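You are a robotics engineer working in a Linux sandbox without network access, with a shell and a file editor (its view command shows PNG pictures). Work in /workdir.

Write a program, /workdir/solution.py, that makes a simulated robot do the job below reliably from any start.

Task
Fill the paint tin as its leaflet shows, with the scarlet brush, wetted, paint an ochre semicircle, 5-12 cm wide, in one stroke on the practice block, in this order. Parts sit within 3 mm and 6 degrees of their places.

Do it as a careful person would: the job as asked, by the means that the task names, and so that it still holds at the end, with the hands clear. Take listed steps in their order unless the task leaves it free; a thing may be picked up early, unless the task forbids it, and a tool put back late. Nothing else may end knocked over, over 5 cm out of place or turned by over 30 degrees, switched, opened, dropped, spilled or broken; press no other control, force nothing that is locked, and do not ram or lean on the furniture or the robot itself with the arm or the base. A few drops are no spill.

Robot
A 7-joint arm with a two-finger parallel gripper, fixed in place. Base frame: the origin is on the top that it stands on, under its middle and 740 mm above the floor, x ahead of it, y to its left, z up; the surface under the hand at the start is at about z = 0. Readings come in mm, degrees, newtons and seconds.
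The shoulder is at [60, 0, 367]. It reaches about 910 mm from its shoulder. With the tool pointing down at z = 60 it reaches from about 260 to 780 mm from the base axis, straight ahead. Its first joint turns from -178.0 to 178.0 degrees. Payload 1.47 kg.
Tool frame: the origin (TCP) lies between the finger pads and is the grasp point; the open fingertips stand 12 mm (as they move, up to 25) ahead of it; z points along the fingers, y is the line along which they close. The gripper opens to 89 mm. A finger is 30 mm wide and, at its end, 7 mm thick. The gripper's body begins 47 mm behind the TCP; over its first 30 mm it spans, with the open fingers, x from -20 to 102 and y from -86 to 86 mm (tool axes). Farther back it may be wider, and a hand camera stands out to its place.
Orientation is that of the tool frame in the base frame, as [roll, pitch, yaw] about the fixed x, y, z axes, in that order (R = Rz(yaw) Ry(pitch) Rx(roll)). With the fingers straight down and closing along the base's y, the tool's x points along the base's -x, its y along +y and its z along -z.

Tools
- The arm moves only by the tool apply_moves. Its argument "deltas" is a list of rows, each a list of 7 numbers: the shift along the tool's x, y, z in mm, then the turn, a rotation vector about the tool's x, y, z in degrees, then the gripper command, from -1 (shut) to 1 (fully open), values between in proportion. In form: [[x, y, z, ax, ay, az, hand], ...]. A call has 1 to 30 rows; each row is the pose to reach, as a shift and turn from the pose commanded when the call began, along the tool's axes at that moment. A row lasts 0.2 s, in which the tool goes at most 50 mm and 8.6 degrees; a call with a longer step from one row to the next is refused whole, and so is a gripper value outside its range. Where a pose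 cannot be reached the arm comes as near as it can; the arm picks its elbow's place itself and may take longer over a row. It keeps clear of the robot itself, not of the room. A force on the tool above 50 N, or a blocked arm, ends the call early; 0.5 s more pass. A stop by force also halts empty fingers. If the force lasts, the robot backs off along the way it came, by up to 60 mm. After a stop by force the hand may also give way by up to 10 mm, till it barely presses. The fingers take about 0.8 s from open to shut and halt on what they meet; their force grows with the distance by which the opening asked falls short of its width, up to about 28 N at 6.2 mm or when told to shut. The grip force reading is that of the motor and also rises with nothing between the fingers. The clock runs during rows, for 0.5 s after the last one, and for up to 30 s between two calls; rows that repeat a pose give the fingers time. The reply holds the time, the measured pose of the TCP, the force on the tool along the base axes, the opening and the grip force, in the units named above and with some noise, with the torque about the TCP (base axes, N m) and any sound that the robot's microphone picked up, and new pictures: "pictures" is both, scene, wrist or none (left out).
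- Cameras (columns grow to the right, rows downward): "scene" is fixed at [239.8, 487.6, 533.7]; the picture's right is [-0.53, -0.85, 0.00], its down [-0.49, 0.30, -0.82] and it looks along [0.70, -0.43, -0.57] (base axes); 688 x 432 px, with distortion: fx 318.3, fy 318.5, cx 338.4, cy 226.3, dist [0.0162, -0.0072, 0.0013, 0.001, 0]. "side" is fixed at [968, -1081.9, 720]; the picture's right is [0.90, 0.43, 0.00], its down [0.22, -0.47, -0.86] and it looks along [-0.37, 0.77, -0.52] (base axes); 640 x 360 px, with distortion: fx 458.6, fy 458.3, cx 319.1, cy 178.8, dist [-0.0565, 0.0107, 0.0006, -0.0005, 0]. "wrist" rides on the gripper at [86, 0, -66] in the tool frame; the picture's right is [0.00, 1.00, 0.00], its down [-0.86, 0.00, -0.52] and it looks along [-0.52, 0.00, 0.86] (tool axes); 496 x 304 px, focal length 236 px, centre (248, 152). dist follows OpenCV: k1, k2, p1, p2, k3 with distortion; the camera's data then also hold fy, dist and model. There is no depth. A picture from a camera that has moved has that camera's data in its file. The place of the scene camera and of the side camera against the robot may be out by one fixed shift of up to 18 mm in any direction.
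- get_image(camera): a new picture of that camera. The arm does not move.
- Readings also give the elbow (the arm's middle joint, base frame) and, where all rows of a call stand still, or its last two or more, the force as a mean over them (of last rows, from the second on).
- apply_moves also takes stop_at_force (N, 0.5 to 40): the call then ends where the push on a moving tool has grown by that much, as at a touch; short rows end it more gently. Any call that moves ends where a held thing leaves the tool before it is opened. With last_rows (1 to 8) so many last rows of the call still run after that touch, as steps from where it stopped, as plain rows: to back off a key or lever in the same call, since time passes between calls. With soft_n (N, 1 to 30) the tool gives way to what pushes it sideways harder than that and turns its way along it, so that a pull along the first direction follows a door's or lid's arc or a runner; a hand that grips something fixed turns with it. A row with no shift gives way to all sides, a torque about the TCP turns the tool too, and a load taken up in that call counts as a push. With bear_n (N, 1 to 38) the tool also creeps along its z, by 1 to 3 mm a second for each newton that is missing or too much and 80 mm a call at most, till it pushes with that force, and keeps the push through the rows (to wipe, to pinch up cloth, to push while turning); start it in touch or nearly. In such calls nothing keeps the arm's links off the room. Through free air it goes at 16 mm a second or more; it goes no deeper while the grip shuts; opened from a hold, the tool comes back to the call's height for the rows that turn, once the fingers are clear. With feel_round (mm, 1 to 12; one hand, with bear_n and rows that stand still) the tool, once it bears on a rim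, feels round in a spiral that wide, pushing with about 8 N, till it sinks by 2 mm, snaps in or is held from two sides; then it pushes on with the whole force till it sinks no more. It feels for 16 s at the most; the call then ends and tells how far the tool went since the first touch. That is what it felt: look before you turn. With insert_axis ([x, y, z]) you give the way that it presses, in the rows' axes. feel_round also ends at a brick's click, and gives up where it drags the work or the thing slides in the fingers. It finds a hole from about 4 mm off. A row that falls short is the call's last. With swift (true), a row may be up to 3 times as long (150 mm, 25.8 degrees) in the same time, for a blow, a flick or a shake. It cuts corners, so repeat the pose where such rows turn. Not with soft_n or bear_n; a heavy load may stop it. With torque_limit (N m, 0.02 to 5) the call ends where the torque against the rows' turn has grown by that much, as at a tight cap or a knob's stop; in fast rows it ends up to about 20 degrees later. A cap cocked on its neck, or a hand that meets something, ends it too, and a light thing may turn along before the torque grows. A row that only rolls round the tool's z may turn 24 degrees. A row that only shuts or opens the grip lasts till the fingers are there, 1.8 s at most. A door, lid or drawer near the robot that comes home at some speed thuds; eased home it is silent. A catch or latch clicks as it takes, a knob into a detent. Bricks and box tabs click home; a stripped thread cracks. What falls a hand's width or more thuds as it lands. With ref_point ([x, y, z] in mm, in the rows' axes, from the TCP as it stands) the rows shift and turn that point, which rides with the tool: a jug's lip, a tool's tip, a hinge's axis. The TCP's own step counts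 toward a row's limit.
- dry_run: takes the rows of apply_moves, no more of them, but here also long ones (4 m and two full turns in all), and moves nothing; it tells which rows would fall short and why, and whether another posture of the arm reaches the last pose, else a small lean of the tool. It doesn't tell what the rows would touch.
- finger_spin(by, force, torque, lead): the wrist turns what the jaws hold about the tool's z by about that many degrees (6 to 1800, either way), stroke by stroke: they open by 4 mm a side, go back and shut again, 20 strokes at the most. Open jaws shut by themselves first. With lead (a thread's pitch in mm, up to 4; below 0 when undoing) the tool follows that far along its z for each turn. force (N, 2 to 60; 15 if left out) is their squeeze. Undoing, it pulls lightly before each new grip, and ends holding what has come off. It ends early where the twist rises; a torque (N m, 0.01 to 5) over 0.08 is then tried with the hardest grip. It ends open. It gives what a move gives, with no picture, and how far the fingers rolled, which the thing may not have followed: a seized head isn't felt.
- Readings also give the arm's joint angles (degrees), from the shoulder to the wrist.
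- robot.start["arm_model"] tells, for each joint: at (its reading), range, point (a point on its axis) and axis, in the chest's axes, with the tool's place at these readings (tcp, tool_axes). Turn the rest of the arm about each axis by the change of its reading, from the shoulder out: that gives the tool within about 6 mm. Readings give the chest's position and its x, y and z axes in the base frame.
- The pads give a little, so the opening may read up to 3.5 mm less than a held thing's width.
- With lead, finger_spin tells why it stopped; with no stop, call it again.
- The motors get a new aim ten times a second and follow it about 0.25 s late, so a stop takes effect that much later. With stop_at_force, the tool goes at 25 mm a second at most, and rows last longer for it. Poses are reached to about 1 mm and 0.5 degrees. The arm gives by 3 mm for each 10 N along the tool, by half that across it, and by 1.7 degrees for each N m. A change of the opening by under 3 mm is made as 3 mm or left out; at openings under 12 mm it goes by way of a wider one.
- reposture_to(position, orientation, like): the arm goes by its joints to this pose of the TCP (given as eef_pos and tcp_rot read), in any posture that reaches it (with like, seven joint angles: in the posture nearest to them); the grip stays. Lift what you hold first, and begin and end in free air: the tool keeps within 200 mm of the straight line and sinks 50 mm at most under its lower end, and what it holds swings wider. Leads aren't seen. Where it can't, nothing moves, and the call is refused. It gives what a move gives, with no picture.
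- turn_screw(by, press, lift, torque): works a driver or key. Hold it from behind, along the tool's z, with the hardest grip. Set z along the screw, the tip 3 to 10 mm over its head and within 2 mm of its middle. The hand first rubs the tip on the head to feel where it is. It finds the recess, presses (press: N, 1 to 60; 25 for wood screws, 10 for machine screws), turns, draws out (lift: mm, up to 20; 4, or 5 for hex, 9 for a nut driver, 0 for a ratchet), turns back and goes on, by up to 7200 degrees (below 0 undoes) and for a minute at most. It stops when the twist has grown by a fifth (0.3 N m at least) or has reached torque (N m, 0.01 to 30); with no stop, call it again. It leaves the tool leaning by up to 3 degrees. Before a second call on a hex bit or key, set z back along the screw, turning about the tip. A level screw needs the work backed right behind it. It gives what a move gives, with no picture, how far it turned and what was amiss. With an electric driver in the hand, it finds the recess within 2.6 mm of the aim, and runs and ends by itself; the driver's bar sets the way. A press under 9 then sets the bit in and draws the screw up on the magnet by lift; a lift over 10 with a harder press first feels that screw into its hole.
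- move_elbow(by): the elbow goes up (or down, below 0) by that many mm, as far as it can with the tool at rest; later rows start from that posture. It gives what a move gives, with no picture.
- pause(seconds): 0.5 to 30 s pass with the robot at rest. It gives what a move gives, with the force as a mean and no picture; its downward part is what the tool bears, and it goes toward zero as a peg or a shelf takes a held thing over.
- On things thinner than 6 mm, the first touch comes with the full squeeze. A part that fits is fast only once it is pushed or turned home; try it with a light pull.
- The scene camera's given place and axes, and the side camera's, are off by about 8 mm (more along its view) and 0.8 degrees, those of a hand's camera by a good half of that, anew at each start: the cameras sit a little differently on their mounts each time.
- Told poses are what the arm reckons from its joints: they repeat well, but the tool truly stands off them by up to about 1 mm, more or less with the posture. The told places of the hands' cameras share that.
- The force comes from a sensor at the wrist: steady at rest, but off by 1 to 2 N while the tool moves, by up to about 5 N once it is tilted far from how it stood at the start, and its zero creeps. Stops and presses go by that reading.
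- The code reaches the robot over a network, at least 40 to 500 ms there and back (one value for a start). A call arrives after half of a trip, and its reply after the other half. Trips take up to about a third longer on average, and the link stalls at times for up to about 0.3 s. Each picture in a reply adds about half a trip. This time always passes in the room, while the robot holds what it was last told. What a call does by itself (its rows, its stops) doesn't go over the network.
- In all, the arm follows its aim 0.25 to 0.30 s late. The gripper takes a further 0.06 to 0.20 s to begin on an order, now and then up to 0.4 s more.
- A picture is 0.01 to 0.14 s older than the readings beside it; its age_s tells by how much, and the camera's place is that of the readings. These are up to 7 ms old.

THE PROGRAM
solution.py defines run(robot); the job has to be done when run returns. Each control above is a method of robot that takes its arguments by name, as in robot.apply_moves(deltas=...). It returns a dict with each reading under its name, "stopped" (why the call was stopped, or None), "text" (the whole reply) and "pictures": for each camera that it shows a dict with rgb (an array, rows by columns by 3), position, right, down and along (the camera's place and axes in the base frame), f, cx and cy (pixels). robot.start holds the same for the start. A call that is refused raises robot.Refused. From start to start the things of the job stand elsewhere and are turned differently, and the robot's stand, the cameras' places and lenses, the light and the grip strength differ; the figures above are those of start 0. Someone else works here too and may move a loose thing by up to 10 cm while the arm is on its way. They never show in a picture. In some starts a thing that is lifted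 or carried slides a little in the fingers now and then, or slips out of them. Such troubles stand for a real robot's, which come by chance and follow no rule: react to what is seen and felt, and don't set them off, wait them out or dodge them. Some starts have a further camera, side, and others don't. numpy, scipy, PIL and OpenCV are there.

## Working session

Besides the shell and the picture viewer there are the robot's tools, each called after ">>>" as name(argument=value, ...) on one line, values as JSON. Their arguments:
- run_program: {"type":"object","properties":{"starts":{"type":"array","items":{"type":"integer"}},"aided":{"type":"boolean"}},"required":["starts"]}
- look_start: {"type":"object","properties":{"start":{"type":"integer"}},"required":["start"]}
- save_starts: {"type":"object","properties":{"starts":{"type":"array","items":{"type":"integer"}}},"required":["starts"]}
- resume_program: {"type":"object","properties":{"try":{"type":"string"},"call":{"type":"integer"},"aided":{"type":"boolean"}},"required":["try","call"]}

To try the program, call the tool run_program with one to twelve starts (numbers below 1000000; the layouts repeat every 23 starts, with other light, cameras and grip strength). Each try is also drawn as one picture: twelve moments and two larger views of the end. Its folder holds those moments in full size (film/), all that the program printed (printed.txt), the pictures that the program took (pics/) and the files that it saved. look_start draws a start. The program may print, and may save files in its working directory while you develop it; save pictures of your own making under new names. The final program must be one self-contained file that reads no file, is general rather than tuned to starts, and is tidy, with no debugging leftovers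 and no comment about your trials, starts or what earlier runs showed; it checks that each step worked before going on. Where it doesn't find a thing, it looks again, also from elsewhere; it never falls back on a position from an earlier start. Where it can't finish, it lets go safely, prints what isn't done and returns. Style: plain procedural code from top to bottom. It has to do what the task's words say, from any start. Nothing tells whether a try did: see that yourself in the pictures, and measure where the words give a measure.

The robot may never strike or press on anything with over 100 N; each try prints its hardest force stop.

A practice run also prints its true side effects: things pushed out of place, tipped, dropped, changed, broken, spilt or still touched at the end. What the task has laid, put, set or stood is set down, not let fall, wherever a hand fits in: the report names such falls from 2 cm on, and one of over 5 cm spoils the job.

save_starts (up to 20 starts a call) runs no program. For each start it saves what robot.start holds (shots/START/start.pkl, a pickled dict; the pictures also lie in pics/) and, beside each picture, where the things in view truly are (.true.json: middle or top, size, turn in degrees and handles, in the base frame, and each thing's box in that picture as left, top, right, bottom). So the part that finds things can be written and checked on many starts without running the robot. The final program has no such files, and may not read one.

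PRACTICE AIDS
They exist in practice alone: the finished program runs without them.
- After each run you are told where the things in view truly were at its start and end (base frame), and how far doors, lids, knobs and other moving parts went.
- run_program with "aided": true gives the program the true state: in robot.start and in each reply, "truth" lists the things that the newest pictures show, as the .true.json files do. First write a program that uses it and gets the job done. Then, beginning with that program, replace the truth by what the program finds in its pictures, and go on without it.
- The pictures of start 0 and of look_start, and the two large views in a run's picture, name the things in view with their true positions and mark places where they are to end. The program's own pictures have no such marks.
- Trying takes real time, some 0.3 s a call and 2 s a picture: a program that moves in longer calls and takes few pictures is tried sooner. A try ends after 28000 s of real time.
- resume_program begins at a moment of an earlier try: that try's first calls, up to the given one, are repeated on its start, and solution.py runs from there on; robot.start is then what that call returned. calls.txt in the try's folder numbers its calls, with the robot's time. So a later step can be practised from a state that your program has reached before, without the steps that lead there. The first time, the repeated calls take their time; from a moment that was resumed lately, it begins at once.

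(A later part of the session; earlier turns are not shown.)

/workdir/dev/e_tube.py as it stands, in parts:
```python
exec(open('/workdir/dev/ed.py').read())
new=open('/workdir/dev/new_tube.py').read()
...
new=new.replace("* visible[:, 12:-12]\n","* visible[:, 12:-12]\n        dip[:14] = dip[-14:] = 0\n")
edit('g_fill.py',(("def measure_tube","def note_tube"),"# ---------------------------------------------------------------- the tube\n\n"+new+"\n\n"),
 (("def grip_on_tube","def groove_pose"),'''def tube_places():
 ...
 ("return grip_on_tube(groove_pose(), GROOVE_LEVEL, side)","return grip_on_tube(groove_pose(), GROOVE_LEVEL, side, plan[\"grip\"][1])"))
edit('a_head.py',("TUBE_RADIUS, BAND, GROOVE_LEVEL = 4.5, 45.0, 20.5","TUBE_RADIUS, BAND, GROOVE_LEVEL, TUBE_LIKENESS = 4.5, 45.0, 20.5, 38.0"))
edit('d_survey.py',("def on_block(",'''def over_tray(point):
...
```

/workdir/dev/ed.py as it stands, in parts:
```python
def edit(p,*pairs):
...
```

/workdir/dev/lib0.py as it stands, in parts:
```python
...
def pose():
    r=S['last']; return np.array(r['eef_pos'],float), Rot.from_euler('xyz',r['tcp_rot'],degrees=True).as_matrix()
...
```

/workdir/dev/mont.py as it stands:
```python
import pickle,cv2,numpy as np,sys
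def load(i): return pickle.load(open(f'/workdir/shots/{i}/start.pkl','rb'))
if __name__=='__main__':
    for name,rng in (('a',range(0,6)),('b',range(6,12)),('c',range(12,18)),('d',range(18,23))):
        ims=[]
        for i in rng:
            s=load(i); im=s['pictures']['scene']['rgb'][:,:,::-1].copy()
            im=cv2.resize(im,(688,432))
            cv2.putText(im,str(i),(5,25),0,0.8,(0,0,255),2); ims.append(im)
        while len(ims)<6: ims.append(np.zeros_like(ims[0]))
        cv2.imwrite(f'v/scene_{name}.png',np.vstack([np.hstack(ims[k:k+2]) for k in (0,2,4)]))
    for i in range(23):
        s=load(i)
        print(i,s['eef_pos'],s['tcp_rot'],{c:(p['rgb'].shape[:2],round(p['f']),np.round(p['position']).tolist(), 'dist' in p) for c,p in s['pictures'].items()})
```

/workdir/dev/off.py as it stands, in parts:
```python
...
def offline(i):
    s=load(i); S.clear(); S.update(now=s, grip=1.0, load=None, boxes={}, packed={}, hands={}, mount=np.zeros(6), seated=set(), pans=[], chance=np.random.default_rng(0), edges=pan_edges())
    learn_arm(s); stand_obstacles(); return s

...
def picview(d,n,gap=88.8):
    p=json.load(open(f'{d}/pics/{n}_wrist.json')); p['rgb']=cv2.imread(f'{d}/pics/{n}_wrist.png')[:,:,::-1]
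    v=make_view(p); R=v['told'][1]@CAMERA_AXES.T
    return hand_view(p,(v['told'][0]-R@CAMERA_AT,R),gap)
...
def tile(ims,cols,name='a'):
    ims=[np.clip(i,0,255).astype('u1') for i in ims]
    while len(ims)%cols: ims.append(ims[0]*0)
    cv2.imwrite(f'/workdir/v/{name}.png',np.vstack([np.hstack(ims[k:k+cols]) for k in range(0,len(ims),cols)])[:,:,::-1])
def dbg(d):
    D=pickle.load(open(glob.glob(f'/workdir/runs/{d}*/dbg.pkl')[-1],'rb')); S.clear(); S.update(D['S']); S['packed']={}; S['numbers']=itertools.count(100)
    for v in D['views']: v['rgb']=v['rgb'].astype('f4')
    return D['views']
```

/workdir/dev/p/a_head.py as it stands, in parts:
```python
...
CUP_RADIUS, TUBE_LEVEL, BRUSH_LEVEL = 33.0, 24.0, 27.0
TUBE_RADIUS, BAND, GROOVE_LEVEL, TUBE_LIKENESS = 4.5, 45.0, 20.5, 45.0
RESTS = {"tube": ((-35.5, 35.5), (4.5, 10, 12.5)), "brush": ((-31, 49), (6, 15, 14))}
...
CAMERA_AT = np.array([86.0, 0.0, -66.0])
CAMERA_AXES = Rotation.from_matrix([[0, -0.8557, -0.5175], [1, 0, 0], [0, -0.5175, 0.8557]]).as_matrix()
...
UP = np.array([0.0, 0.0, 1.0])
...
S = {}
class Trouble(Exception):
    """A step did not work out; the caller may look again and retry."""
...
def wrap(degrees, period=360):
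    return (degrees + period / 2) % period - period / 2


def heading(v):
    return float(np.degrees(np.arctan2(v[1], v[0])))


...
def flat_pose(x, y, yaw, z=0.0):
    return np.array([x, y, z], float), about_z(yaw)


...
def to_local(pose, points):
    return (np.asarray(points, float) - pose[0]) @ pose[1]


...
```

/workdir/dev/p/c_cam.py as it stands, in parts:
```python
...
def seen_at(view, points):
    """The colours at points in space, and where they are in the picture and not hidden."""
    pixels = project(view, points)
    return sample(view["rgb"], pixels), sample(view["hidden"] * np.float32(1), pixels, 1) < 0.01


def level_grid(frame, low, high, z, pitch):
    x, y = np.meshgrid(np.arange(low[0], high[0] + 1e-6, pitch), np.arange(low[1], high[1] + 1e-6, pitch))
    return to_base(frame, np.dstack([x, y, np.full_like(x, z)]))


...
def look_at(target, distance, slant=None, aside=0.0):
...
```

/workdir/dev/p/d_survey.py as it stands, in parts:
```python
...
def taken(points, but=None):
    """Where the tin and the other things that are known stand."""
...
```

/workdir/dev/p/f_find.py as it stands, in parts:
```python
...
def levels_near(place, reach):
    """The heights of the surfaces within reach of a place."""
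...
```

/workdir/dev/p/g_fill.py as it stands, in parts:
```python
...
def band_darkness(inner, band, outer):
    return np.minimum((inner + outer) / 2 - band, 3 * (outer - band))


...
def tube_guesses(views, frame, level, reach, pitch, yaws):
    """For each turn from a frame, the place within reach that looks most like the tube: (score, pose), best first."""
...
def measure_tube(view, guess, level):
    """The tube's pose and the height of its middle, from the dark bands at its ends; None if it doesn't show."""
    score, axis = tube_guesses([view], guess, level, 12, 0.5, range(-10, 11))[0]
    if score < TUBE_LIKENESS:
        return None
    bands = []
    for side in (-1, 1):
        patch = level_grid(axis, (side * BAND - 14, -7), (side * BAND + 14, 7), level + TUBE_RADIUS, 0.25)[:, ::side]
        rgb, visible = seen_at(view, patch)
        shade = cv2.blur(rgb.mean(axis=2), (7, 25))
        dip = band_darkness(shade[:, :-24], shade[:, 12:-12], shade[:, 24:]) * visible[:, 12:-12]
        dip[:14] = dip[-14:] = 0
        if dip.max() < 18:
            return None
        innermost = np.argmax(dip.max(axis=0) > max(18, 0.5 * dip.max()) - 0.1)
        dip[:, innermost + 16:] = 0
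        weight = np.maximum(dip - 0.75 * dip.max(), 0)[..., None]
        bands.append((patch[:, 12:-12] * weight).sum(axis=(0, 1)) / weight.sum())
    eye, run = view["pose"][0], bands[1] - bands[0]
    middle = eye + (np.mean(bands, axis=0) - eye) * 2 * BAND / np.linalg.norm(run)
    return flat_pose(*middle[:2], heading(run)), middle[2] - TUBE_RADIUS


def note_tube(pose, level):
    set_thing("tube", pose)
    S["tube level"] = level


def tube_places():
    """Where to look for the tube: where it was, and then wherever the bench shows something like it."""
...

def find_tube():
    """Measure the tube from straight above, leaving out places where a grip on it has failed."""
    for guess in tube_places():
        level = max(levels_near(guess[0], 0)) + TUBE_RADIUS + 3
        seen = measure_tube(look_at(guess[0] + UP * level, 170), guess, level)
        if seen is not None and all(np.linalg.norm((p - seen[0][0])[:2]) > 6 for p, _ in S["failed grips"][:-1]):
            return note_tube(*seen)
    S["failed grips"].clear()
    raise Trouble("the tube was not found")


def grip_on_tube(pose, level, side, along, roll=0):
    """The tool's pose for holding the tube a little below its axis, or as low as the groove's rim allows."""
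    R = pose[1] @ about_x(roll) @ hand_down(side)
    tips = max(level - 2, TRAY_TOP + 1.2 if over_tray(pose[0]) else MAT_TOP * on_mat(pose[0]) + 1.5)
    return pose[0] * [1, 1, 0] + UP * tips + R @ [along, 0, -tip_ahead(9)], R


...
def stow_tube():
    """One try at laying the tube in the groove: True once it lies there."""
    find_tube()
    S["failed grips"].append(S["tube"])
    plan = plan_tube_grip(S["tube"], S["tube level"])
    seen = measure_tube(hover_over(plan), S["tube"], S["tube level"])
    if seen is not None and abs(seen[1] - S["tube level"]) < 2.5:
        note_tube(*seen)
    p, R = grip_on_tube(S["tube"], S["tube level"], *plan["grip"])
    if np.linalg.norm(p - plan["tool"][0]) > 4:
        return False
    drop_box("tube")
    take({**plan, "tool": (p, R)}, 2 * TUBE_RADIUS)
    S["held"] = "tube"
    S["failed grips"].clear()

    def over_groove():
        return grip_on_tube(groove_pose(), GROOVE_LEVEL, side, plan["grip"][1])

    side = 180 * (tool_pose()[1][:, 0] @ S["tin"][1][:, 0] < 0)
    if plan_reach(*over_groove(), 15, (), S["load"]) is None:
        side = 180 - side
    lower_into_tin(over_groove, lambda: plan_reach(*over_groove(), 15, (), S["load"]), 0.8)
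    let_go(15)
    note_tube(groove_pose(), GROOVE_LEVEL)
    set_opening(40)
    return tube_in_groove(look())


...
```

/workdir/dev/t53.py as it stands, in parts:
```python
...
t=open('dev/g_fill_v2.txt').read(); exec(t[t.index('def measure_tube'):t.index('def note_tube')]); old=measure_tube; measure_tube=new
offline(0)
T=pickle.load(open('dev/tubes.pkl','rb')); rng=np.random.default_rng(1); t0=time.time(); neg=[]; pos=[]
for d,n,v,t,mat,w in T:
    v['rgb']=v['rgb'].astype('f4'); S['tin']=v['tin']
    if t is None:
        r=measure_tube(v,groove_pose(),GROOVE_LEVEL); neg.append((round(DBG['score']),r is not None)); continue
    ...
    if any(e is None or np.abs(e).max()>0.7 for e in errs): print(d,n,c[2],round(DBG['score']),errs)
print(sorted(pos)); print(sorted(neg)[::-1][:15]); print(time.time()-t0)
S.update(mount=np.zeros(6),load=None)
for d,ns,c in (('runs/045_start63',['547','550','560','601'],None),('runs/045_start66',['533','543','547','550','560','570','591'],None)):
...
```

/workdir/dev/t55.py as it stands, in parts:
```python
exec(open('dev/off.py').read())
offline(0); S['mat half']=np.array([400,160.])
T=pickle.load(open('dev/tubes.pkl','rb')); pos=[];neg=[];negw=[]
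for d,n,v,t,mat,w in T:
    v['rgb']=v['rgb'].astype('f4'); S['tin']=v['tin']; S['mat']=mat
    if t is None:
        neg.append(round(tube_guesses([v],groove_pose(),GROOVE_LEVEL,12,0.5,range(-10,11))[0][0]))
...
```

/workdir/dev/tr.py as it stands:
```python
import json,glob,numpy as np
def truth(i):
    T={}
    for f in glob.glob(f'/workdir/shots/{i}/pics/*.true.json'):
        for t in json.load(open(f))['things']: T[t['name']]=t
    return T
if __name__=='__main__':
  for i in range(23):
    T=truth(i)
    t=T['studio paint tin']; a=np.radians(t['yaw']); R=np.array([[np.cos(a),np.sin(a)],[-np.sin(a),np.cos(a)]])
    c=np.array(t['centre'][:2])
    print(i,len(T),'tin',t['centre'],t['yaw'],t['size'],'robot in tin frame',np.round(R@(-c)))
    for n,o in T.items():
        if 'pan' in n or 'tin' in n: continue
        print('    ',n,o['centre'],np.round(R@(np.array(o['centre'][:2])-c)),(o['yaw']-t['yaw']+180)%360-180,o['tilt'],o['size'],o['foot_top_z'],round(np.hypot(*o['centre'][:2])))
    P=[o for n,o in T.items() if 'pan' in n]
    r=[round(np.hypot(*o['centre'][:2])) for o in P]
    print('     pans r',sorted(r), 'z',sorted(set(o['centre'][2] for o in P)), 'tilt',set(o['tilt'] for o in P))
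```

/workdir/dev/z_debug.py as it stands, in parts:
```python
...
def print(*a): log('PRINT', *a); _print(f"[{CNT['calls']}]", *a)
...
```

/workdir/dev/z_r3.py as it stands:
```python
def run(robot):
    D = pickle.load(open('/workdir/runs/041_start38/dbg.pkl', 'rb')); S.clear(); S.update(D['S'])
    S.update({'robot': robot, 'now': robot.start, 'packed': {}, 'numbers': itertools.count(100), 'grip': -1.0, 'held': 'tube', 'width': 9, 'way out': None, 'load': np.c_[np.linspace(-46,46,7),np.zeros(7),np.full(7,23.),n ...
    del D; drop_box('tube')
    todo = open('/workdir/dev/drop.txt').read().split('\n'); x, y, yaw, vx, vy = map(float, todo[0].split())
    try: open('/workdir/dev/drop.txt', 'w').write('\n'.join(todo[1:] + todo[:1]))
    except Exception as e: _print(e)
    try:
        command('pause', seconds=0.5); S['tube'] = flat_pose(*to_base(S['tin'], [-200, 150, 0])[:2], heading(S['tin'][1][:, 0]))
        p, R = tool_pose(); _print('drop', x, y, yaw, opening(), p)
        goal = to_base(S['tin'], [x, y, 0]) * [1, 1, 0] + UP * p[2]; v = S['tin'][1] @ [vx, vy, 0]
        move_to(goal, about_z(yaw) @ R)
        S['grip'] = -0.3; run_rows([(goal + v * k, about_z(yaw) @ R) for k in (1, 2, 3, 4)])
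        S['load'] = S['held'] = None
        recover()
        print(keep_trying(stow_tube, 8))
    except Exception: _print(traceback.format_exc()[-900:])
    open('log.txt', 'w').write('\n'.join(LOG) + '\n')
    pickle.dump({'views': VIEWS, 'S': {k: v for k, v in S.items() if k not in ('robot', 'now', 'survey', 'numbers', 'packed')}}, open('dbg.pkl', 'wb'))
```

>>> resume_program(try="041_start38", call=439, aided=true)

```text
start 38: the program ran to its end; ended at 994 s after 74 calls; force stops 0; side effects: none; picture: runs/049_start38/film.png
truly, at the start (base frame, mm): studio paint tin middle [241.0, 354.0, 17.0], turned -89.0 degrees; lemon yellow whole pan middle [259.0, 739.0, 18.0], turned 170.0 degrees; yellow ochre whole pan middle [254.0, 499.0, 18.0], turned 24.0 degrees; orange whole pan middle [339.0, 518.0, 18.0], turned 148.0 degrees; cadmium red whole pan middle [342.0, 737.0, 18.0], turned -51.0 degrees; rose whole pan middle [219.0, 699.0, 18.0], turned 163.0 degrees; violet whole pan middle [148.0, 592.0, 14.0], turned -96.0 degrees; cobalt blue whole pan middle [279.0, 654.0, 18.0], turned 89.0 degrees; turquoise whole pan middle [46.0, 587.0, 6.0], turned -63.0 degrees; sap green whole pan middle [145.0, 440.0, 13.0], turned -75.0 degrees; burnt umber whole pan middle [81.0, 255.0, 6.0], turned -100.0 degrees; lamp black whole pan middle [172.0, 495.0, 18.0], turned 90.0 degrees; chinese white whole pan middle [421.0, 559.0, 18.0], turned -174.0 degrees; travel brush tube middle [389.0, 556.0, 24.0], turned -89.0 degrees; scarlet brush middle [335.0, 80.0, 27.0], turned 91.0 degrees; practice block middle [234.0, 149.0, 16.0], turned -89.0 degrees
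truly, at the end (base frame, mm): studio paint tin middle [242.0, 353.0, 17.0], turned -89.0 degrees; lemon yellow whole pan middle [277.0, 413.0, 22.0], turned 91.0 degrees; yellow ochre whole pan middle [278.0, 389.0, 22.0], turned 91.0 degrees; orange whole pan middle [278.0, 366.0, 22.0], turned 91.0 degrees; cadmium red whole pan middle [278.0, 341.0, 22.0], turned 91.0 degrees; rose whole pan middle [278.0, 317.0, 22.0], turned -89.0 degrees; violet whole pan middle [279.0, 293.0, 22.0], turned 91.0 degrees; cobalt blue whole pan middle [231.0, 412.0, 22.0], turned 90.0 degrees; turquoise whole pan middle [232.0, 388.0, 22.0], turned -90.0 degrees; sap green whole pan middle [232.0, 365.0, 22.0], turned 91.0 degrees; burnt umber whole pan middle [232.0, 341.0, 22.0], turned 91.0 degrees; lamp black whole pan middle [233.0, 317.0, 22.0], turned -89.0 degrees; chinese white whole pan middle [233.0, 293.0, 22.0], turned 90.0 degrees; travel brush tube middle [196.0, 353.0, 20.0], turned -89.0 degrees; scarlet brush middle [335.0, 80.0, 27.0], turned 91.0 degrees; practice block middle [234.0, 149.0, 16.0], turned -89.0 degrees
drop -105.0 60.0 20.0 8.9 [390.8 555.   74.6]
[74] True
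```

>>> resume_program(try="041_start38", call=439, aided=true)

```text
start 38: the program ran to its end; ended at 1004 s after 78 calls; force stops 0; side effects: none; picture: runs/050_start38/film.png
truly, at the start (base frame, mm): studio paint tin middle [241.0, 354.0, 17.0], turned -89.0 degrees; lemon yellow whole pan middle [259.0, 739.0, 18.0], turned 170.0 degrees; yellow ochre whole pan middle [254.0, 499.0, 18.0], turned 24.0 degrees; orange whole pan middle [339.0, 518.0, 18.0], turned 148.0 degrees; cadmium red whole pan middle [342.0, 737.0, 18.0], turned -51.0 degrees; rose whole pan middle [219.0, 699.0, 18.0], turned 163.0 degrees; violet whole pan middle [148.0, 592.0, 14.0], turned -96.0 degrees; cobalt blue whole pan middle [279.0, 654.0, 18.0], turned 89.0 degrees; turquoise whole pan middle [46.0, 587.0, 6.0], turned -63.0 degrees; sap green whole pan middle [145.0, 440.0, 13.0], turned -75.0 degrees; burnt umber whole pan middle [81.0, 255.0, 6.0], turned -100.0 degrees; lamp black whole pan middle [172.0, 495.0, 18.0], turned 90.0 degrees; chinese white whole pan middle [421.0, 559.0, 18.0], turned -174.0 degrees; travel brush tube middle [389.0, 556.0, 24.0], turned -89.0 degrees; scarlet brush middle [335.0, 80.0, 27.0], turned 91.0 degrees; practice block middle [234.0, 149.0, 16.0], turned -89.0 degrees
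truly, at the end (base frame, mm): studio paint tin middle [242.0, 353.0, 17.0], turned -89.0 degrees; lemon yellow whole pan middle [277.0, 413.0, 22.0], turned 91.0 degrees; yellow ochre whole pan middle [278.0, 389.0, 22.0], turned 91.0 degrees; orange whole pan middle [278.0, 366.0, 22.0], turned 91.0 degrees; cadmium red whole pan middle [278.0, 341.0, 22.0], turned 91.0 degrees; rose whole pan middle [278.0, 317.0, 22.0], turned -89.0 degrees; violet whole pan middle [279.0, 293.0, 22.0], turned 91.0 degrees; cobalt blue whole pan middle [231.0, 412.0, 22.0], turned 90.0 degrees; turquoise whole pan middle [232.0, 388.0, 22.0], turned -90.0 degrees; sap green whole pan middle [232.0, 365.0, 22.0], turned 91.0 degrees; burnt umber whole pan middle [232.0, 341.0, 22.0], turned 91.0 degrees; lamp black whole pan middle [233.0, 317.0, 22.0], turned -89.0 degrees; chinese white whole pan middle [233.0, 293.0, 22.0], turned 90.0 degrees; travel brush tube middle [196.0, 352.0, 21.0], turned -89.0 degrees; scarlet brush middle [335.0, 80.0, 27.0], turned 91.0 degrees; practice block middle [234.0, 149.0, 16.0], turned -89.0 degrees
drop -150.0 -130.0 30.0 8.9 [390.8 555.   74.6]
[78] True
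```

```bash
cd /workdir; for n in 047 048 049 050; do echo == $n; cut -c1-160 runs/${n}_start38/log.txt | sed 's/array//;s/np.float64//' ; done
```

```text
== 047
[6 t867] posture off [ 59.3  38.2   0.  123.3  -0.  -11.4  -0. ] [ 59.6  38.4  -3.5 122.7 -16.4 -11.7  15. ]
[7 t869] tube v0 None None
[13 t879] posture off [  -1.3   -3.    -0.3  142.3   27.5   62.1 -142.9] [  12.5   -3.2  -14.1  142.5   26.7   61.6 -142.5]
[44 t943] tube v12 (([-22.9,  15.6,   0. ]), -65.1, (31.6)) | travel brush t d[-0.5  0.5 31. ] tilt 99 yaw -66.0
[48 t949] tube v13 None None
[50 t952]   down err(tool) [-0.3  0.7  0. ] rot [-0.1 -0.   0.1] 
[52 t955] took 8.9 27.8
[54 t958] tin True [242.6 352.8  -0.2] -89.21 v14
[56 t964]   down err(tool) [ 0.8 -0.2 -2.6] rot [ 0.2 -0.3 -0. ] stopped
[56 t964] touch -1.4 [-0.9, -1.8, 0.1] 8.9
[60 t969] tin True [242.6 352.8  -0.2] -89.26 v15
[60 t969] tube v15 (([ -1.9, -45.7,   0.2]), -89.2, (20.7)) | travel brush t d[-0.9 -0.  20. ] tilt 117 yaw -89.0
[60 t969] PRINT True
== 048
[7 t867] tube v0 None None
[52 t961] tube v13 None None
[54 t964] tube v14 (([-26.8, 128. ,   0. ]), -78.8, (18.3)) | travel brush t d[-0.8  0.1 18. ] tilt 11 yaw -79.0
[59 t971] tube v15 (([-26.5, 128. ,   0. ]), -79.1, (18.6)) | travel brush t d[-0.8  0.5 18. ] tilt 11 yaw -79.0
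[61 t975]   down err(tool) [ 1.1  0.2 -0.2] rot [-0.2  0.1 -0.1] 
[63 t978] took 8.9 27.8
[65 t981] tin True [242.1 352.8   0.1] -89.38 v16
[67 t987]   down err(tool) [ 0.2  0.3 -3.5] rot [-0.  -0.   0.3] stopped
[67 t987] touch -0.5 [-0.4, -1.4, -0.5] 8.9
[71 t992] tin True [242.3 353.    0. ] -89.33 v17
[71 t992] tube v17 (([ -1.1, -46.4,  -0. ]), -89.4, (20.8)) | travel brush t d[-0.9  0.5 20. ] tilt 9 yaw -89.0
[71 t992] PRINT True
== 049
[9 t869] tube v0 None None
[14 t878] posture off [ 48.6  -3.    0.3 142.3 -27.5  62.1 142.9] [ 62.   -2.9 -13.1 142.1 -28.   62.5 143.3]
[51 t944] posture off [ 76.3   0.4  -0.1 138.4 -28.   62.1 141.8] [ 56.9   0.4  19.6 138.5 -28.3  62.2 142.1]
[58 t965] tube v14 (([-108.3,   60.6,    0. ]), -68.9, (7.4)) | travel brush t d[ 0.6 -2.5 22. ] tilt 13 yaw -68.0
[62 t970] tube v15 None None
[64 t975]   down err(tool) [0.4 0.2 0.3] rot [-0.1  0.  -0.2] 
[66 t978] took 8.9 27.7
[68 t981] tin True [242.3 353.   -0. ] -89.32 v16
[70 t988]   down err(tool) [ 0.3 -0.3 -2.6] rot [-0.1  0.  -0.1] stopped
[70 t988] touch -1.4 [-0.4, -1.4, -0.1] 8.9
[74 t993] tin True [242.4 352.8  -0.1] -89.3 v17
[74 t993] tube v17 (([ -1.2, -46.1,   0.1]), -89.2, (20.5)) | travel brush t d[-0.2 -0.5 20. ] tilt 27 yaw -89.0
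[74 t993] PRINT True
== 050
[9 t870] tube v0 None None
[60 t971] tube v14 (([-150.2, -130.4,    0. ]), -59.2, (4.4)) | travel brush t d[-0.9  0.   5. ] tilt 0 yaw -59.0
[66 t979] tube v15 (([-150.5, -130.3,    0. ]), -59.0, (4.2)) | travel brush t d[-1.  -0.3  5. ] tilt 0 yaw -59.0
[68 t984]   down err(tool) [-0.4 -0.6  0.6] rot [ 0.3 -0.1 -0.3] 
[70 t988] took 8.9 28.0
[72 t991] tin True [242.5 352.6  -0.3] -89.25 v16
[74 t997]   down err(tool) [-0.1 -0.  -2.4] rot [-0.3 -0.2 -0.1] stopped
[74 t997] touch -1.6 [-0.7, -1.8, 0.2] 8.9
[78 t1004] tin True [242.3 352.8  -0.2] -89.23 v17
[78 t1004] tube v17 (([ -0.6, -45.6,   0.2]), -89.1, (20.9)) | travel brush t d[-0.7 -0.8 21. ] tilt 2 yaw -89.0
[78 t1004] PRINT True
```

```bash
cd /workdir; python3 - <<'E'
exec(open('dev/off.py').read())
ims=[];rect=[]
for d,ns in (('047_start38',(12,13)),('049_start38',(14,15)),('048_start38',(13,14))):
    V=dbg(d)
    for n in ns:
        v=V[n]; t=[t for k,t in v['truth'].items() if k.startswith('travel')][0]; c=t['centre']; p=flat_pose(c[0],c[1],t['yaw'])
        g=tube_guesses([v],p,c[2],12,0.5,range(-10,11))[0]; r=measure_tube(v,p,c[2])
        print(d,n,round(g[0]),to_local(p,g[1][0]),r and (to_local(p,r[0][0]),r[1]))
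        ims.append(np.vstack([v['rgb'],seen_at(v,level_grid(p,(-62,-14),(61.8,14),c[2]+4.5,1/4))[0]]))
tile(ims,3)
E
```

```text
047_start38 12 80 [5. 0. 0.] (array([0.65, 0.23, 0.  ]), np.float64(31.629112830648495))
047_start38 13 43 [-3.47  1.56  0.  ] None
049_start38 14 100 [-2.   0.5  0. ] (array([-2.57,  0.39,  0.  ]), np.float64(7.302736100189577))
049_start38 15 78 [2.  0.5 0. ] (array([-5.18,  0.9 ,  0.  ]), np.float64(31.51477642732975))
048_start38 13 81 [-1.5 -1.5  0. ] (array([ 0.19, -1.15,  0.  ]), np.float64(17.661297415123187))
048_start38 14 84 [4.  0.5 0. ] (array([0.28, 0.78, 0.  ]), np.float64(18.330113369165048))
```

View /workdir/v/a.png

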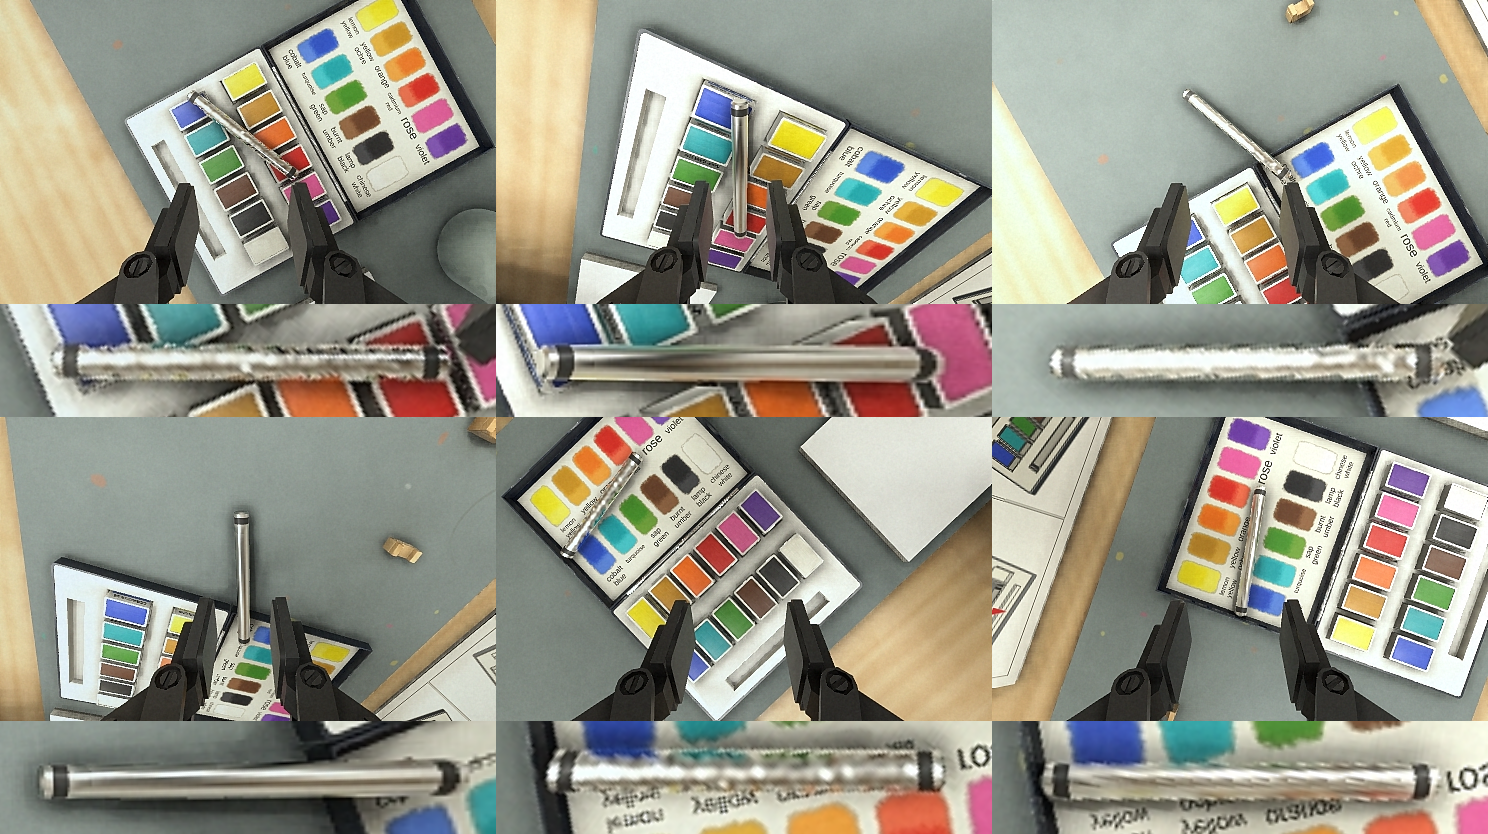

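```bash
cd /workdir; python3 - <<'E'
exec(open('/workdir/dev/ed.py').read())
edit('a_head.py',("20.5, 45.0","20.5, 40.0"))
edit('y_main.py',("stow_tube, 8","stow_tube, 12"))
edit('g_fill.py',(("def find_tube","def grip_on_tube"),'''def tries_at(pose):
    return sum(np.linalg.norm((p - pose[0])[:2]) < 6 for p, _ in S["failed grips"])


def find_tube():
    """Measure the tube from straight above, leaving out places where it could not be taken."""
    for guess in tube_places():
        level = max(levels_near(guess[0], 0)) + TUBE_RADIUS + 3
        for distance in (200, 260):
            seen = measure_tube(look_at(guess[0] + UP * level, distance), guess, level)
            if seen is not None and tries_at(seen[0]) < 3:
                return note_tube(*seen)
    S["failed grips"].clear()
    raise Trouble("the tube was not found")


'''),
('''    if seen is not None and abs(seen[1] - S["tube level"]) < 2.5:
        note_tube(*seen)
''','''    if seen is not None and abs(seen[1] - S["tube level"]) < 3:
        note_tube(*seen)
    elif tries_at(S["tube"]) < 2:
        return False
'''),
('''        dip = band_darkness(shade[:, :-24], shade[:, 12:-12], shade[:, 24:]) * visible[:, 12:-12]
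        dip[:14] = dip[-14:] = 0
        if dip.max() < 18:
            return None
        innermost = np.argmax(dip.max(axis=0) > max(18, 0.5 * dip.max()) - 0.1)
''','''        dip = band_darkness(shade[:, :-24], shade[:, 12:-12], shade[:, 24:]) * visible[:, 12:-12]
        dip[:14] = dip[-14:] = 0
        innermost = np.argmax(dip.max(axis=0) > max(18, 0.5 * dip.max()) - 0.1)
        if dip.max() < 18 or not visible[14:-14, innermost:innermost + 32].all():
            return None
'''))
s=open('/workdir/dev/t53.py').read().replace("offline(0)\n","offline(0); S['mat half']=np.array([400,160.])\n").replace("S['tin']=v['tin']\n","S['tin']=v['tin']; S['mat']=mat\n").replace("print(sorted(pos)); print(sorted(neg)[::-1][:15]);","print(sum(n[1] for n in neg));").replace("S.update(mount=np.zeros(6),load=None)","S.update(mount=np.zeros(6),load=None); S['mat half']=np.array([4000,1600.])")
open('/workdir/dev/t53.py','w').write(s)
E
python3 dev/t53.py | cut -c1-200; printf -- "-105 60 20 0 0\n-140 90 0 8 -8\n-200 150 0 0 0\n-95 120 90 0 0" > dev/drop.txt
dev/build.sh dev/z_debug.py dev/z_r3.py
```

```text
0
52.272090673446655
runs/045_start63 547 0 None
runs/045_start63 550 0 None
runs/045_start63 560 0 None
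runs/045_start63 601 0 None
runs/045_start66 533 0 (array([6.59, 1.06, 0.  ]), -0.3, np.float64(29.8))
runs/045_start66 543 0 None
runs/045_start66 547 0 None
runs/045_start66 550 0 None
runs/045_start66 560 0 None
runs/045_start66 570 0 None
runs/045_start66 591 0 None
2318 solution.py
```

>>> resume_program(try="041_start38", call=439, aided=true)

```text
start 38: the program ran to its end; ended at 998 s after 77 calls; force stops 0; side effects: none; picture: runs/051_start38/film.png
truly, at the start (base frame, mm): studio paint tin middle [241.0, 354.0, 17.0], turned -89.0 degrees; lemon yellow whole pan middle [259.0, 739.0, 18.0], turned 170.0 degrees; yellow ochre whole pan middle [254.0, 499.0, 18.0], turned 24.0 degrees; orange whole pan middle [339.0, 518.0, 18.0], turned 148.0 degrees; cadmium red whole pan middle [342.0, 737.0, 18.0], turned -51.0 degrees; rose whole pan middle [219.0, 699.0, 18.0], turned 163.0 degrees; violet whole pan middle [148.0, 592.0, 14.0], turned -96.0 degrees; cobalt blue whole pan middle [279.0, 654.0, 18.0], turned 89.0 degrees; turquoise whole pan middle [46.0, 587.0, 6.0], turned -63.0 degrees; sap green whole pan middle [145.0, 440.0, 13.0], turned -75.0 degrees; burnt umber whole pan middle [81.0, 255.0, 6.0], turned -100.0 degrees; lamp black whole pan middle [172.0, 495.0, 18.0], turned 90.0 degrees; chinese white whole pan middle [421.0, 559.0, 18.0], turned -174.0 degrees; travel brush tube middle [389.0, 556.0, 24.0], turned -89.0 degrees; scarlet brush middle [335.0, 80.0, 27.0], turned 91.0 degrees; practice block middle [234.0, 149.0, 16.0], turned -89.0 degrees
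truly, at the end (base frame, mm): studio paint tin middle [242.0, 353.0, 17.0], turned -89.0 degrees; lemon yellow whole pan middle [277.0, 413.0, 22.0], turned 91.0 degrees; yellow ochre whole pan middle [278.0, 389.0, 22.0], turned 91.0 degrees; orange whole pan middle [278.0, 366.0, 22.0], turned 91.0 degrees; cadmium red whole pan middle [278.0, 341.0, 22.0], turned 91.0 degrees; rose whole pan middle [278.0, 317.0, 22.0], turned -89.0 degrees; violet whole pan middle [279.0, 293.0, 22.0], turned 91.0 degrees; cobalt blue whole pan middle [231.0, 412.0, 22.0], turned 90.0 degrees; turquoise whole pan middle [232.0, 388.0, 22.0], turned -90.0 degrees; sap green whole pan middle [232.0, 365.0, 22.0], turned 91.0 degrees; burnt umber whole pan middle [232.0, 341.0, 22.0], turned 91.0 degrees; lamp black whole pan middle [233.0, 317.0, 22.0], turned -89.0 degrees; chinese white whole pan middle [233.0, 293.0, 22.0], turned 90.0 degrees; travel brush tube middle [196.0, 352.0, 21.0], turned -89.0 degrees; scarlet brush middle [335.0, 80.0, 27.0], turned 91.0 degrees; practice block middle [234.0, 149.0, 16.0], turned -89.0 degrees
drop -105.0 60.0 20.0 8.9 [390.8 555.   74.6]
[77] True
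```

>>> resume_program(try="041_start38", call=439, aided=true)

```text
start 38: the program ran to its end; ended at 977 s after 65 calls; force stops 0; side effects: none; picture: runs/052_start38/film.png
truly, at the start (base frame, mm): studio paint tin middle [241.0, 354.0, 17.0], turned -89.0 degrees; lemon yellow whole pan middle [259.0, 739.0, 18.0], turned 170.0 degrees; yellow ochre whole pan middle [254.0, 499.0, 18.0], turned 24.0 degrees; orange whole pan middle [339.0, 518.0, 18.0], turned 148.0 degrees; cadmium red whole pan middle [342.0, 737.0, 18.0], turned -51.0 degrees; rose whole pan middle [219.0, 699.0, 18.0], turned 163.0 degrees; violet whole pan middle [148.0, 592.0, 14.0], turned -96.0 degrees; cobalt blue whole pan middle [279.0, 654.0, 18.0], turned 89.0 degrees; turquoise whole pan middle [46.0, 587.0, 6.0], turned -63.0 degrees; sap green whole pan middle [145.0, 440.0, 13.0], turned -75.0 degrees; burnt umber whole pan middle [81.0, 255.0, 6.0], turned -100.0 degrees; lamp black whole pan middle [172.0, 495.0, 18.0], turned 90.0 degrees; chinese white whole pan middle [421.0, 559.0, 18.0], turned -174.0 degrees; travel brush tube middle [389.0, 556.0, 24.0], turned -89.0 degrees; scarlet brush middle [335.0, 80.0, 27.0], turned 91.0 degrees; practice block middle [234.0, 149.0, 16.0], turned -89.0 degrees
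truly, at the end (base frame, mm): studio paint tin middle [242.0, 353.0, 17.0], turned -89.0 degrees; lemon yellow whole pan middle [277.0, 413.0, 22.0], turned 91.0 degrees; yellow ochre whole pan middle [278.0, 389.0, 22.0], turned 91.0 degrees; orange whole pan middle [278.0, 366.0, 22.0], turned 91.0 degrees; cadmium red whole pan middle [278.0, 341.0, 22.0], turned 91.0 degrees; rose whole pan middle [278.0, 317.0, 22.0], turned -89.0 degrees; violet whole pan middle [279.0, 293.0, 22.0], turned 91.0 degrees; cobalt blue whole pan middle [231.0, 412.0, 22.0], turned 90.0 degrees; turquoise whole pan middle [232.0, 388.0, 22.0], turned -90.0 degrees; sap green whole pan middle [232.0, 365.0, 22.0], turned 91.0 degrees; burnt umber whole pan middle [232.0, 341.0, 22.0], turned 91.0 degrees; lamp black whole pan middle [233.0, 317.0, 22.0], turned -89.0 degrees; chinese white whole pan middle [233.0, 293.0, 22.0], turned 90.0 degrees; travel brush tube middle [195.0, 352.0, 20.0], turned -89.0 degrees; scarlet brush middle [335.0, 80.0, 27.0], turned 91.0 degrees; practice block middle [234.0, 149.0, 16.0], turned -89.0 degrees
drop -140.0 90.0 0.0 8.9 [390.8 555.   74.6]
[65] True
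```

>>> resume_program(try="041_start38", call=439, aided=true)

```text
start 38: the program ran to its end; ended at 891 s after 23 calls; force stops 0; side effects: none; picture: runs/053_start38/film.png
truly, at the start (base frame, mm): studio paint tin middle [241.0, 354.0, 17.0], turned -89.0 degrees; lemon yellow whole pan middle [259.0, 739.0, 18.0], turned 170.0 degrees; yellow ochre whole pan middle [254.0, 499.0, 18.0], turned 24.0 degrees; orange whole pan middle [339.0, 518.0, 18.0], turned 148.0 degrees; cadmium red whole pan middle [342.0, 737.0, 18.0], turned -51.0 degrees; rose whole pan middle [219.0, 699.0, 18.0], turned 163.0 degrees; violet whole pan middle [148.0, 592.0, 14.0], turned -96.0 degrees; cobalt blue whole pan middle [279.0, 654.0, 18.0], turned 89.0 degrees; turquoise whole pan middle [46.0, 587.0, 6.0], turned -63.0 degrees; sap green whole pan middle [145.0, 440.0, 13.0], turned -75.0 degrees; burnt umber whole pan middle [81.0, 255.0, 6.0], turned -100.0 degrees; lamp black whole pan middle [172.0, 495.0, 18.0], turned 90.0 degrees; chinese white whole pan middle [421.0, 559.0, 18.0], turned -174.0 degrees; travel brush tube middle [389.0, 556.0, 24.0], turned -89.0 degrees; scarlet brush middle [335.0, 80.0, 27.0], turned 91.0 degrees; practice block middle [234.0, 149.0, 16.0], turned -89.0 degrees
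truly, at the end (base frame, mm): studio paint tin middle [242.0, 353.0, 17.0], turned -89.0 degrees; lemon yellow whole pan middle [277.0, 413.0, 22.0], turned 91.0 degrees; yellow ochre whole pan middle [278.0, 389.0, 22.0], turned 91.0 degrees; orange whole pan middle [278.0, 366.0, 22.0], turned 91.0 degrees; cadmium red whole pan middle [278.0, 341.0, 22.0], turned 91.0 degrees; rose whole pan middle [278.0, 317.0, 22.0], turned -89.0 degrees; violet whole pan middle [279.0, 293.0, 22.0], turned 91.0 degrees; cobalt blue whole pan middle [231.0, 412.0, 22.0], turned 90.0 degrees; turquoise whole pan middle [232.0, 388.0, 22.0], turned -90.0 degrees; sap green whole pan middle [232.0, 365.0, 22.0], turned 91.0 degrees; burnt umber whole pan middle [232.0, 341.0, 22.0], turned 91.0 degrees; lamp black whole pan middle [233.0, 317.0, 22.0], turned -89.0 degrees; chinese white whole pan middle [233.0, 293.0, 22.0], turned 90.0 degrees; travel brush tube middle [196.0, 352.0, 20.0], turned -89.0 degrees; scarlet brush middle [335.0, 80.0, 27.0], turned 91.0 degrees; practice block middle [234.0, 149.0, 16.0], turned -89.0 degrees
drop -200.0 150.0 0.0 8.9 [390.8 555.   74.6]
[23] True
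```

```bash
cd /workdir; for n in 051 052 053; do echo == $n; grep -v posture runs/${n}_start38/log.txt | cut -c1-160 | sed 's/array//;s/np.float64//' ; done
```

```text
== 051
[7 t867] tube v0 None None
[9 t869] tube v1 None None
[54 t961] tube v15 (([-104.9,   63.2,    0. ]), -68.3, (19.9)) | travel brush t d[-1.   0.8 22. ] tilt 19 yaw -68.0
[58 t967] tube v16 (([-110.3,   61. ,    0. ]), -68.5, (31.1)) | travel brush t d[ 1.2 -4.6 22. ] tilt 19 yaw -68.0
[61 t971] tube v17 (([-104.8,   62.8,    0. ]), -67.9, (19.3)) | travel brush t d[-0.7  1.  22. ] tilt 19 yaw -68.0
[65 t977] tube v18 (([-110.3,   61.1,    0. ]), -68.4, (31.2)) | travel brush t d[ 1.1 -4.5 22. ] tilt 19 yaw -68.0
[67 t981]   down err(tool) [-0.1 -0.1 -0.6] rot [ 0. -0. -0.] 
[69 t984] took 8.9 28.1
[71 t986] tin True [242.4 352.8  -0.2] -89.21 v19
[73 t993]   down err(tool) [-1.1  0.  -3.4] rot [-0.1  0.3 -0. ] stopped
[73 t993] touch -0.6 [-0.2, -1.8, 0.4] 8.9
[77 t998] tin True [242.5 352.6  -0.2] -89.28 v20
[77 t998] tube v20 (([ -0. , -45.3,   0.2]), -89.3, (20.8)) | travel brush t d[-1.2 -0.1 21. ] tilt 19 yaw -89.0
[77 t998] PRINT True
== 052
[7 t867] tube v0 None None
[9 t869] tube v1 None None
[48 t949] tube v13 (([-140.1,   90.1,    0. ]), 90.2, (16.2)) | travel brush t d[-1.5  0.4 17. ] tilt 4 yaw -89.0
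[52 t955] tube v14 (([-140.3,   89.6,    0. ]), 90.7, (16.4)) | travel brush t d[-1.   0.2 17. ] tilt 4 yaw -89.0
[54 t958]   down err(tool) [-0.1 -0.4  0. ] rot [-0.  -0.1 -0.1] 
[56 t962] took 8.9 27.2
[59 t965] tin True [242.4 352.8  -0.1] -89.23 v15
[61 t972]   down err(tool) [-0.3  0.4 -2.6] rot [ 0. -0. -0.] stopped
[61 t972] touch -1.4 [-0.6, -1.6, 0.0] 8.9
[65 t977] tin True [242.4 352.8  -0.1] -89.33 v16
[65 t977] tube v16 (([ -0.1, -46.6,   0.1]), -89.2, (20.9)) | travel brush t d[-0.8 -0.3 20. ] tilt 26 yaw -89.0
[65 t977] PRINT True
== 053
[7 t864] tube v0 (([-199.8,  149.2,    0. ]), -89.4, (24.2)) | travel brush t d[ 0.1 -0.2 24. ] tilt 63 yaw -89.0
[10 t869] tube v1 (([-199.7,  149.5,    0. ]), -89.7, (24.7)) | travel brush t d[-0.1 -0.1 24. ] tilt 63 yaw -89.0
[12 t872]   down err(tool) [-0.5 -0.3 -0. ] rot [ 0.  -0.1  0.2] 
[14 t875] took 8.9 28.2
[17 t880] tin True [242.5 352.9   0.2] -89.34 v2
[19 t886]   down err(tool) [-0.   0.1 -2.6] rot [ 0.1 -0.  -0.1] stopped
[19 t886] touch -1.4 [-0.3, -1.5, 0.1] 8.9
[23 t891] tin True [242.2 352.8   0.1] -89.34 v3
[23 t891] tube v3 (([  0.6, -45.8,  -0.1]), -89.4, (20.9)) | travel brush t d[-0.4  0.3 20. ] tilt 63 yaw -89.0
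[23 t891] PRINT True
```

```bash
cd /workdir; cat > dev/t56.py <<'E'
exec(open('dev/off.py').read()); offline(0)
S.update(mount=np.full(6,1e-6),load=None); S['mat half']=np.array([4000,1600.]); S['mat']=flat_pose(0,0,0)
for d,ns in (('runs/045_start63',['547','550','560','601']),('runs/045_start66',['533','543','547','550','560','570','591'])):
    v0=picview(d,ns[0],30); R=v0['told'][1]@CAMERA_AXES.T; p=v0['told'][0]-R@CAMERA_AT; g=flat_pose(p[0],p[1],heading(R[:,0]))
    for n in ns:
        v=picview(d,n,30); r=measure_tube(v,g,24); print(d,n,r and (to_local(g,r[0][0]),round(wrap(heading(r[0][1][:,0])-heading(g[1][:,0])),1),round(r[1],1)))
E
python3 dev/t56.py; ls runs/045_start64 runs/045_start64/film; cat dev/t47.py; awk '{print $3}' runs/045_start64/calls.txt | sort | uniq -c; grep -n pause runs/045_start64/calls.txt
```

```text
runs/045_start63 547 (array([ 1.57, -5.42,  0.  ]), 0.1, np.float64(24.4))
runs/045_start63 550 (array([ 2.35, -5.77,  0.  ]), 0.1, np.float64(24.6))
runs/045_start63 560 (array([ 2.26, -5.66,  0.  ]), 0.0, np.float64(24.5))
runs/045_start63 601 (array([ 2.45, -5.96,  0.  ]), -0.1, np.float64(24.4))
runs/045_start66 533 (array([6.59, 1.06, 0.  ]), -0.3, np.float64(29.8))
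runs/045_start66 543 None
runs/045_start66 547 None
runs/045_start66 550 None
runs/045_start66 560 None
runs/045_start66 570 None
runs/045_start66 591 None
runs/045_start64:
calls.txt
film
film.png
pics
printed.txt
solution.py

runs/045_start64/film:
00_0s.png
01_37s.png
02_77s.png
03_120s.png
04_175s.png
05_250s.png
06_348s.png
07_481s.png
08_664s.png
09_778s.png
10_914s.png
11_1016s.png
exec(open('dev/off.py').read())
S.update(mount=np.zeros(6),load=None)
run=sys.argv[1]
P={46:((500,-149,-45),(638,-302)),47:((489,230,0),(695,220)),48:((491,230,0),(695,220)),49:((230,360,-90),(220,155)),50:((227,415,-91),(214,210)),
   51:((230,360,-90),(220,155)),52:((428,80,-134),(280,-59)),53:((490,230,0),(695,220)),54:((422,84,-136),(269,-51)),55:((229,310,-90),(220,105))}
blocks,tins=[],[]
for n,(t,b) in P.items():
    d=f'runs/{run}_start{n}'; names=sorted(picnames(d),key=int)
    v=picview(d,names[-2]); blk=flat_pose(*b,t[2])
    im=seen_at(v,level_grid(blk,-BLOCK-8,BLOCK+8,PAPER_TOP,0.5))[0][::-1].copy()
    w=(im[...,0]-im[...,2])/(im.sum(axis=2)+30); inner=np.zeros(w.shape,bool); inner[10:-10,10:-10]=True
    m=((w>np.median(w)+0.07)&(im[...,0]>120)&inner).astype('u1'); k,lab,st,_=cv2.connectedComponentsWithStats(cv2.morphologyEx(m,cv2.MORPH_OPEN,np.ones((9,9),'u1')))
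    print(n,'figures (w x h mm):',[(s[2]/2,s[3]/2) for s in st[1:] if s[4]>1500],'rgb',np.median(im[lab==1+st[1:,4].argmax()],axis=0).round())
    cv2.putText(im,str(n),(300,270),0,0.9,(0,0,255),2); blocks.append(im)
    tin=flat_pose(*t); g=level_grid(tin,(-92,-72),(92,72),25,0.6)
    for nm in names[::-1][2:12]:
        v=picview(d,nm,10); c,vis=seen_at(v,g)
        if vis.mean()>0.8 and unit(v['pose'][0]-tin[0])[2]>0.9 and np.linalg.norm(v['pose'][0]-tin[0])<340: break
    c=c[::-1].copy(); cv2.putText(c,str(n),(5,20),0,0.7,(255,0,0),2); tins.append(c)
tile(blocks,4,'a'); tile(tins,5,'b')
    476 s
136:136 297.5 s pause
392:392 826.0 s pause
401:401 841.1 s pause
445:445 929.8 s pause
```

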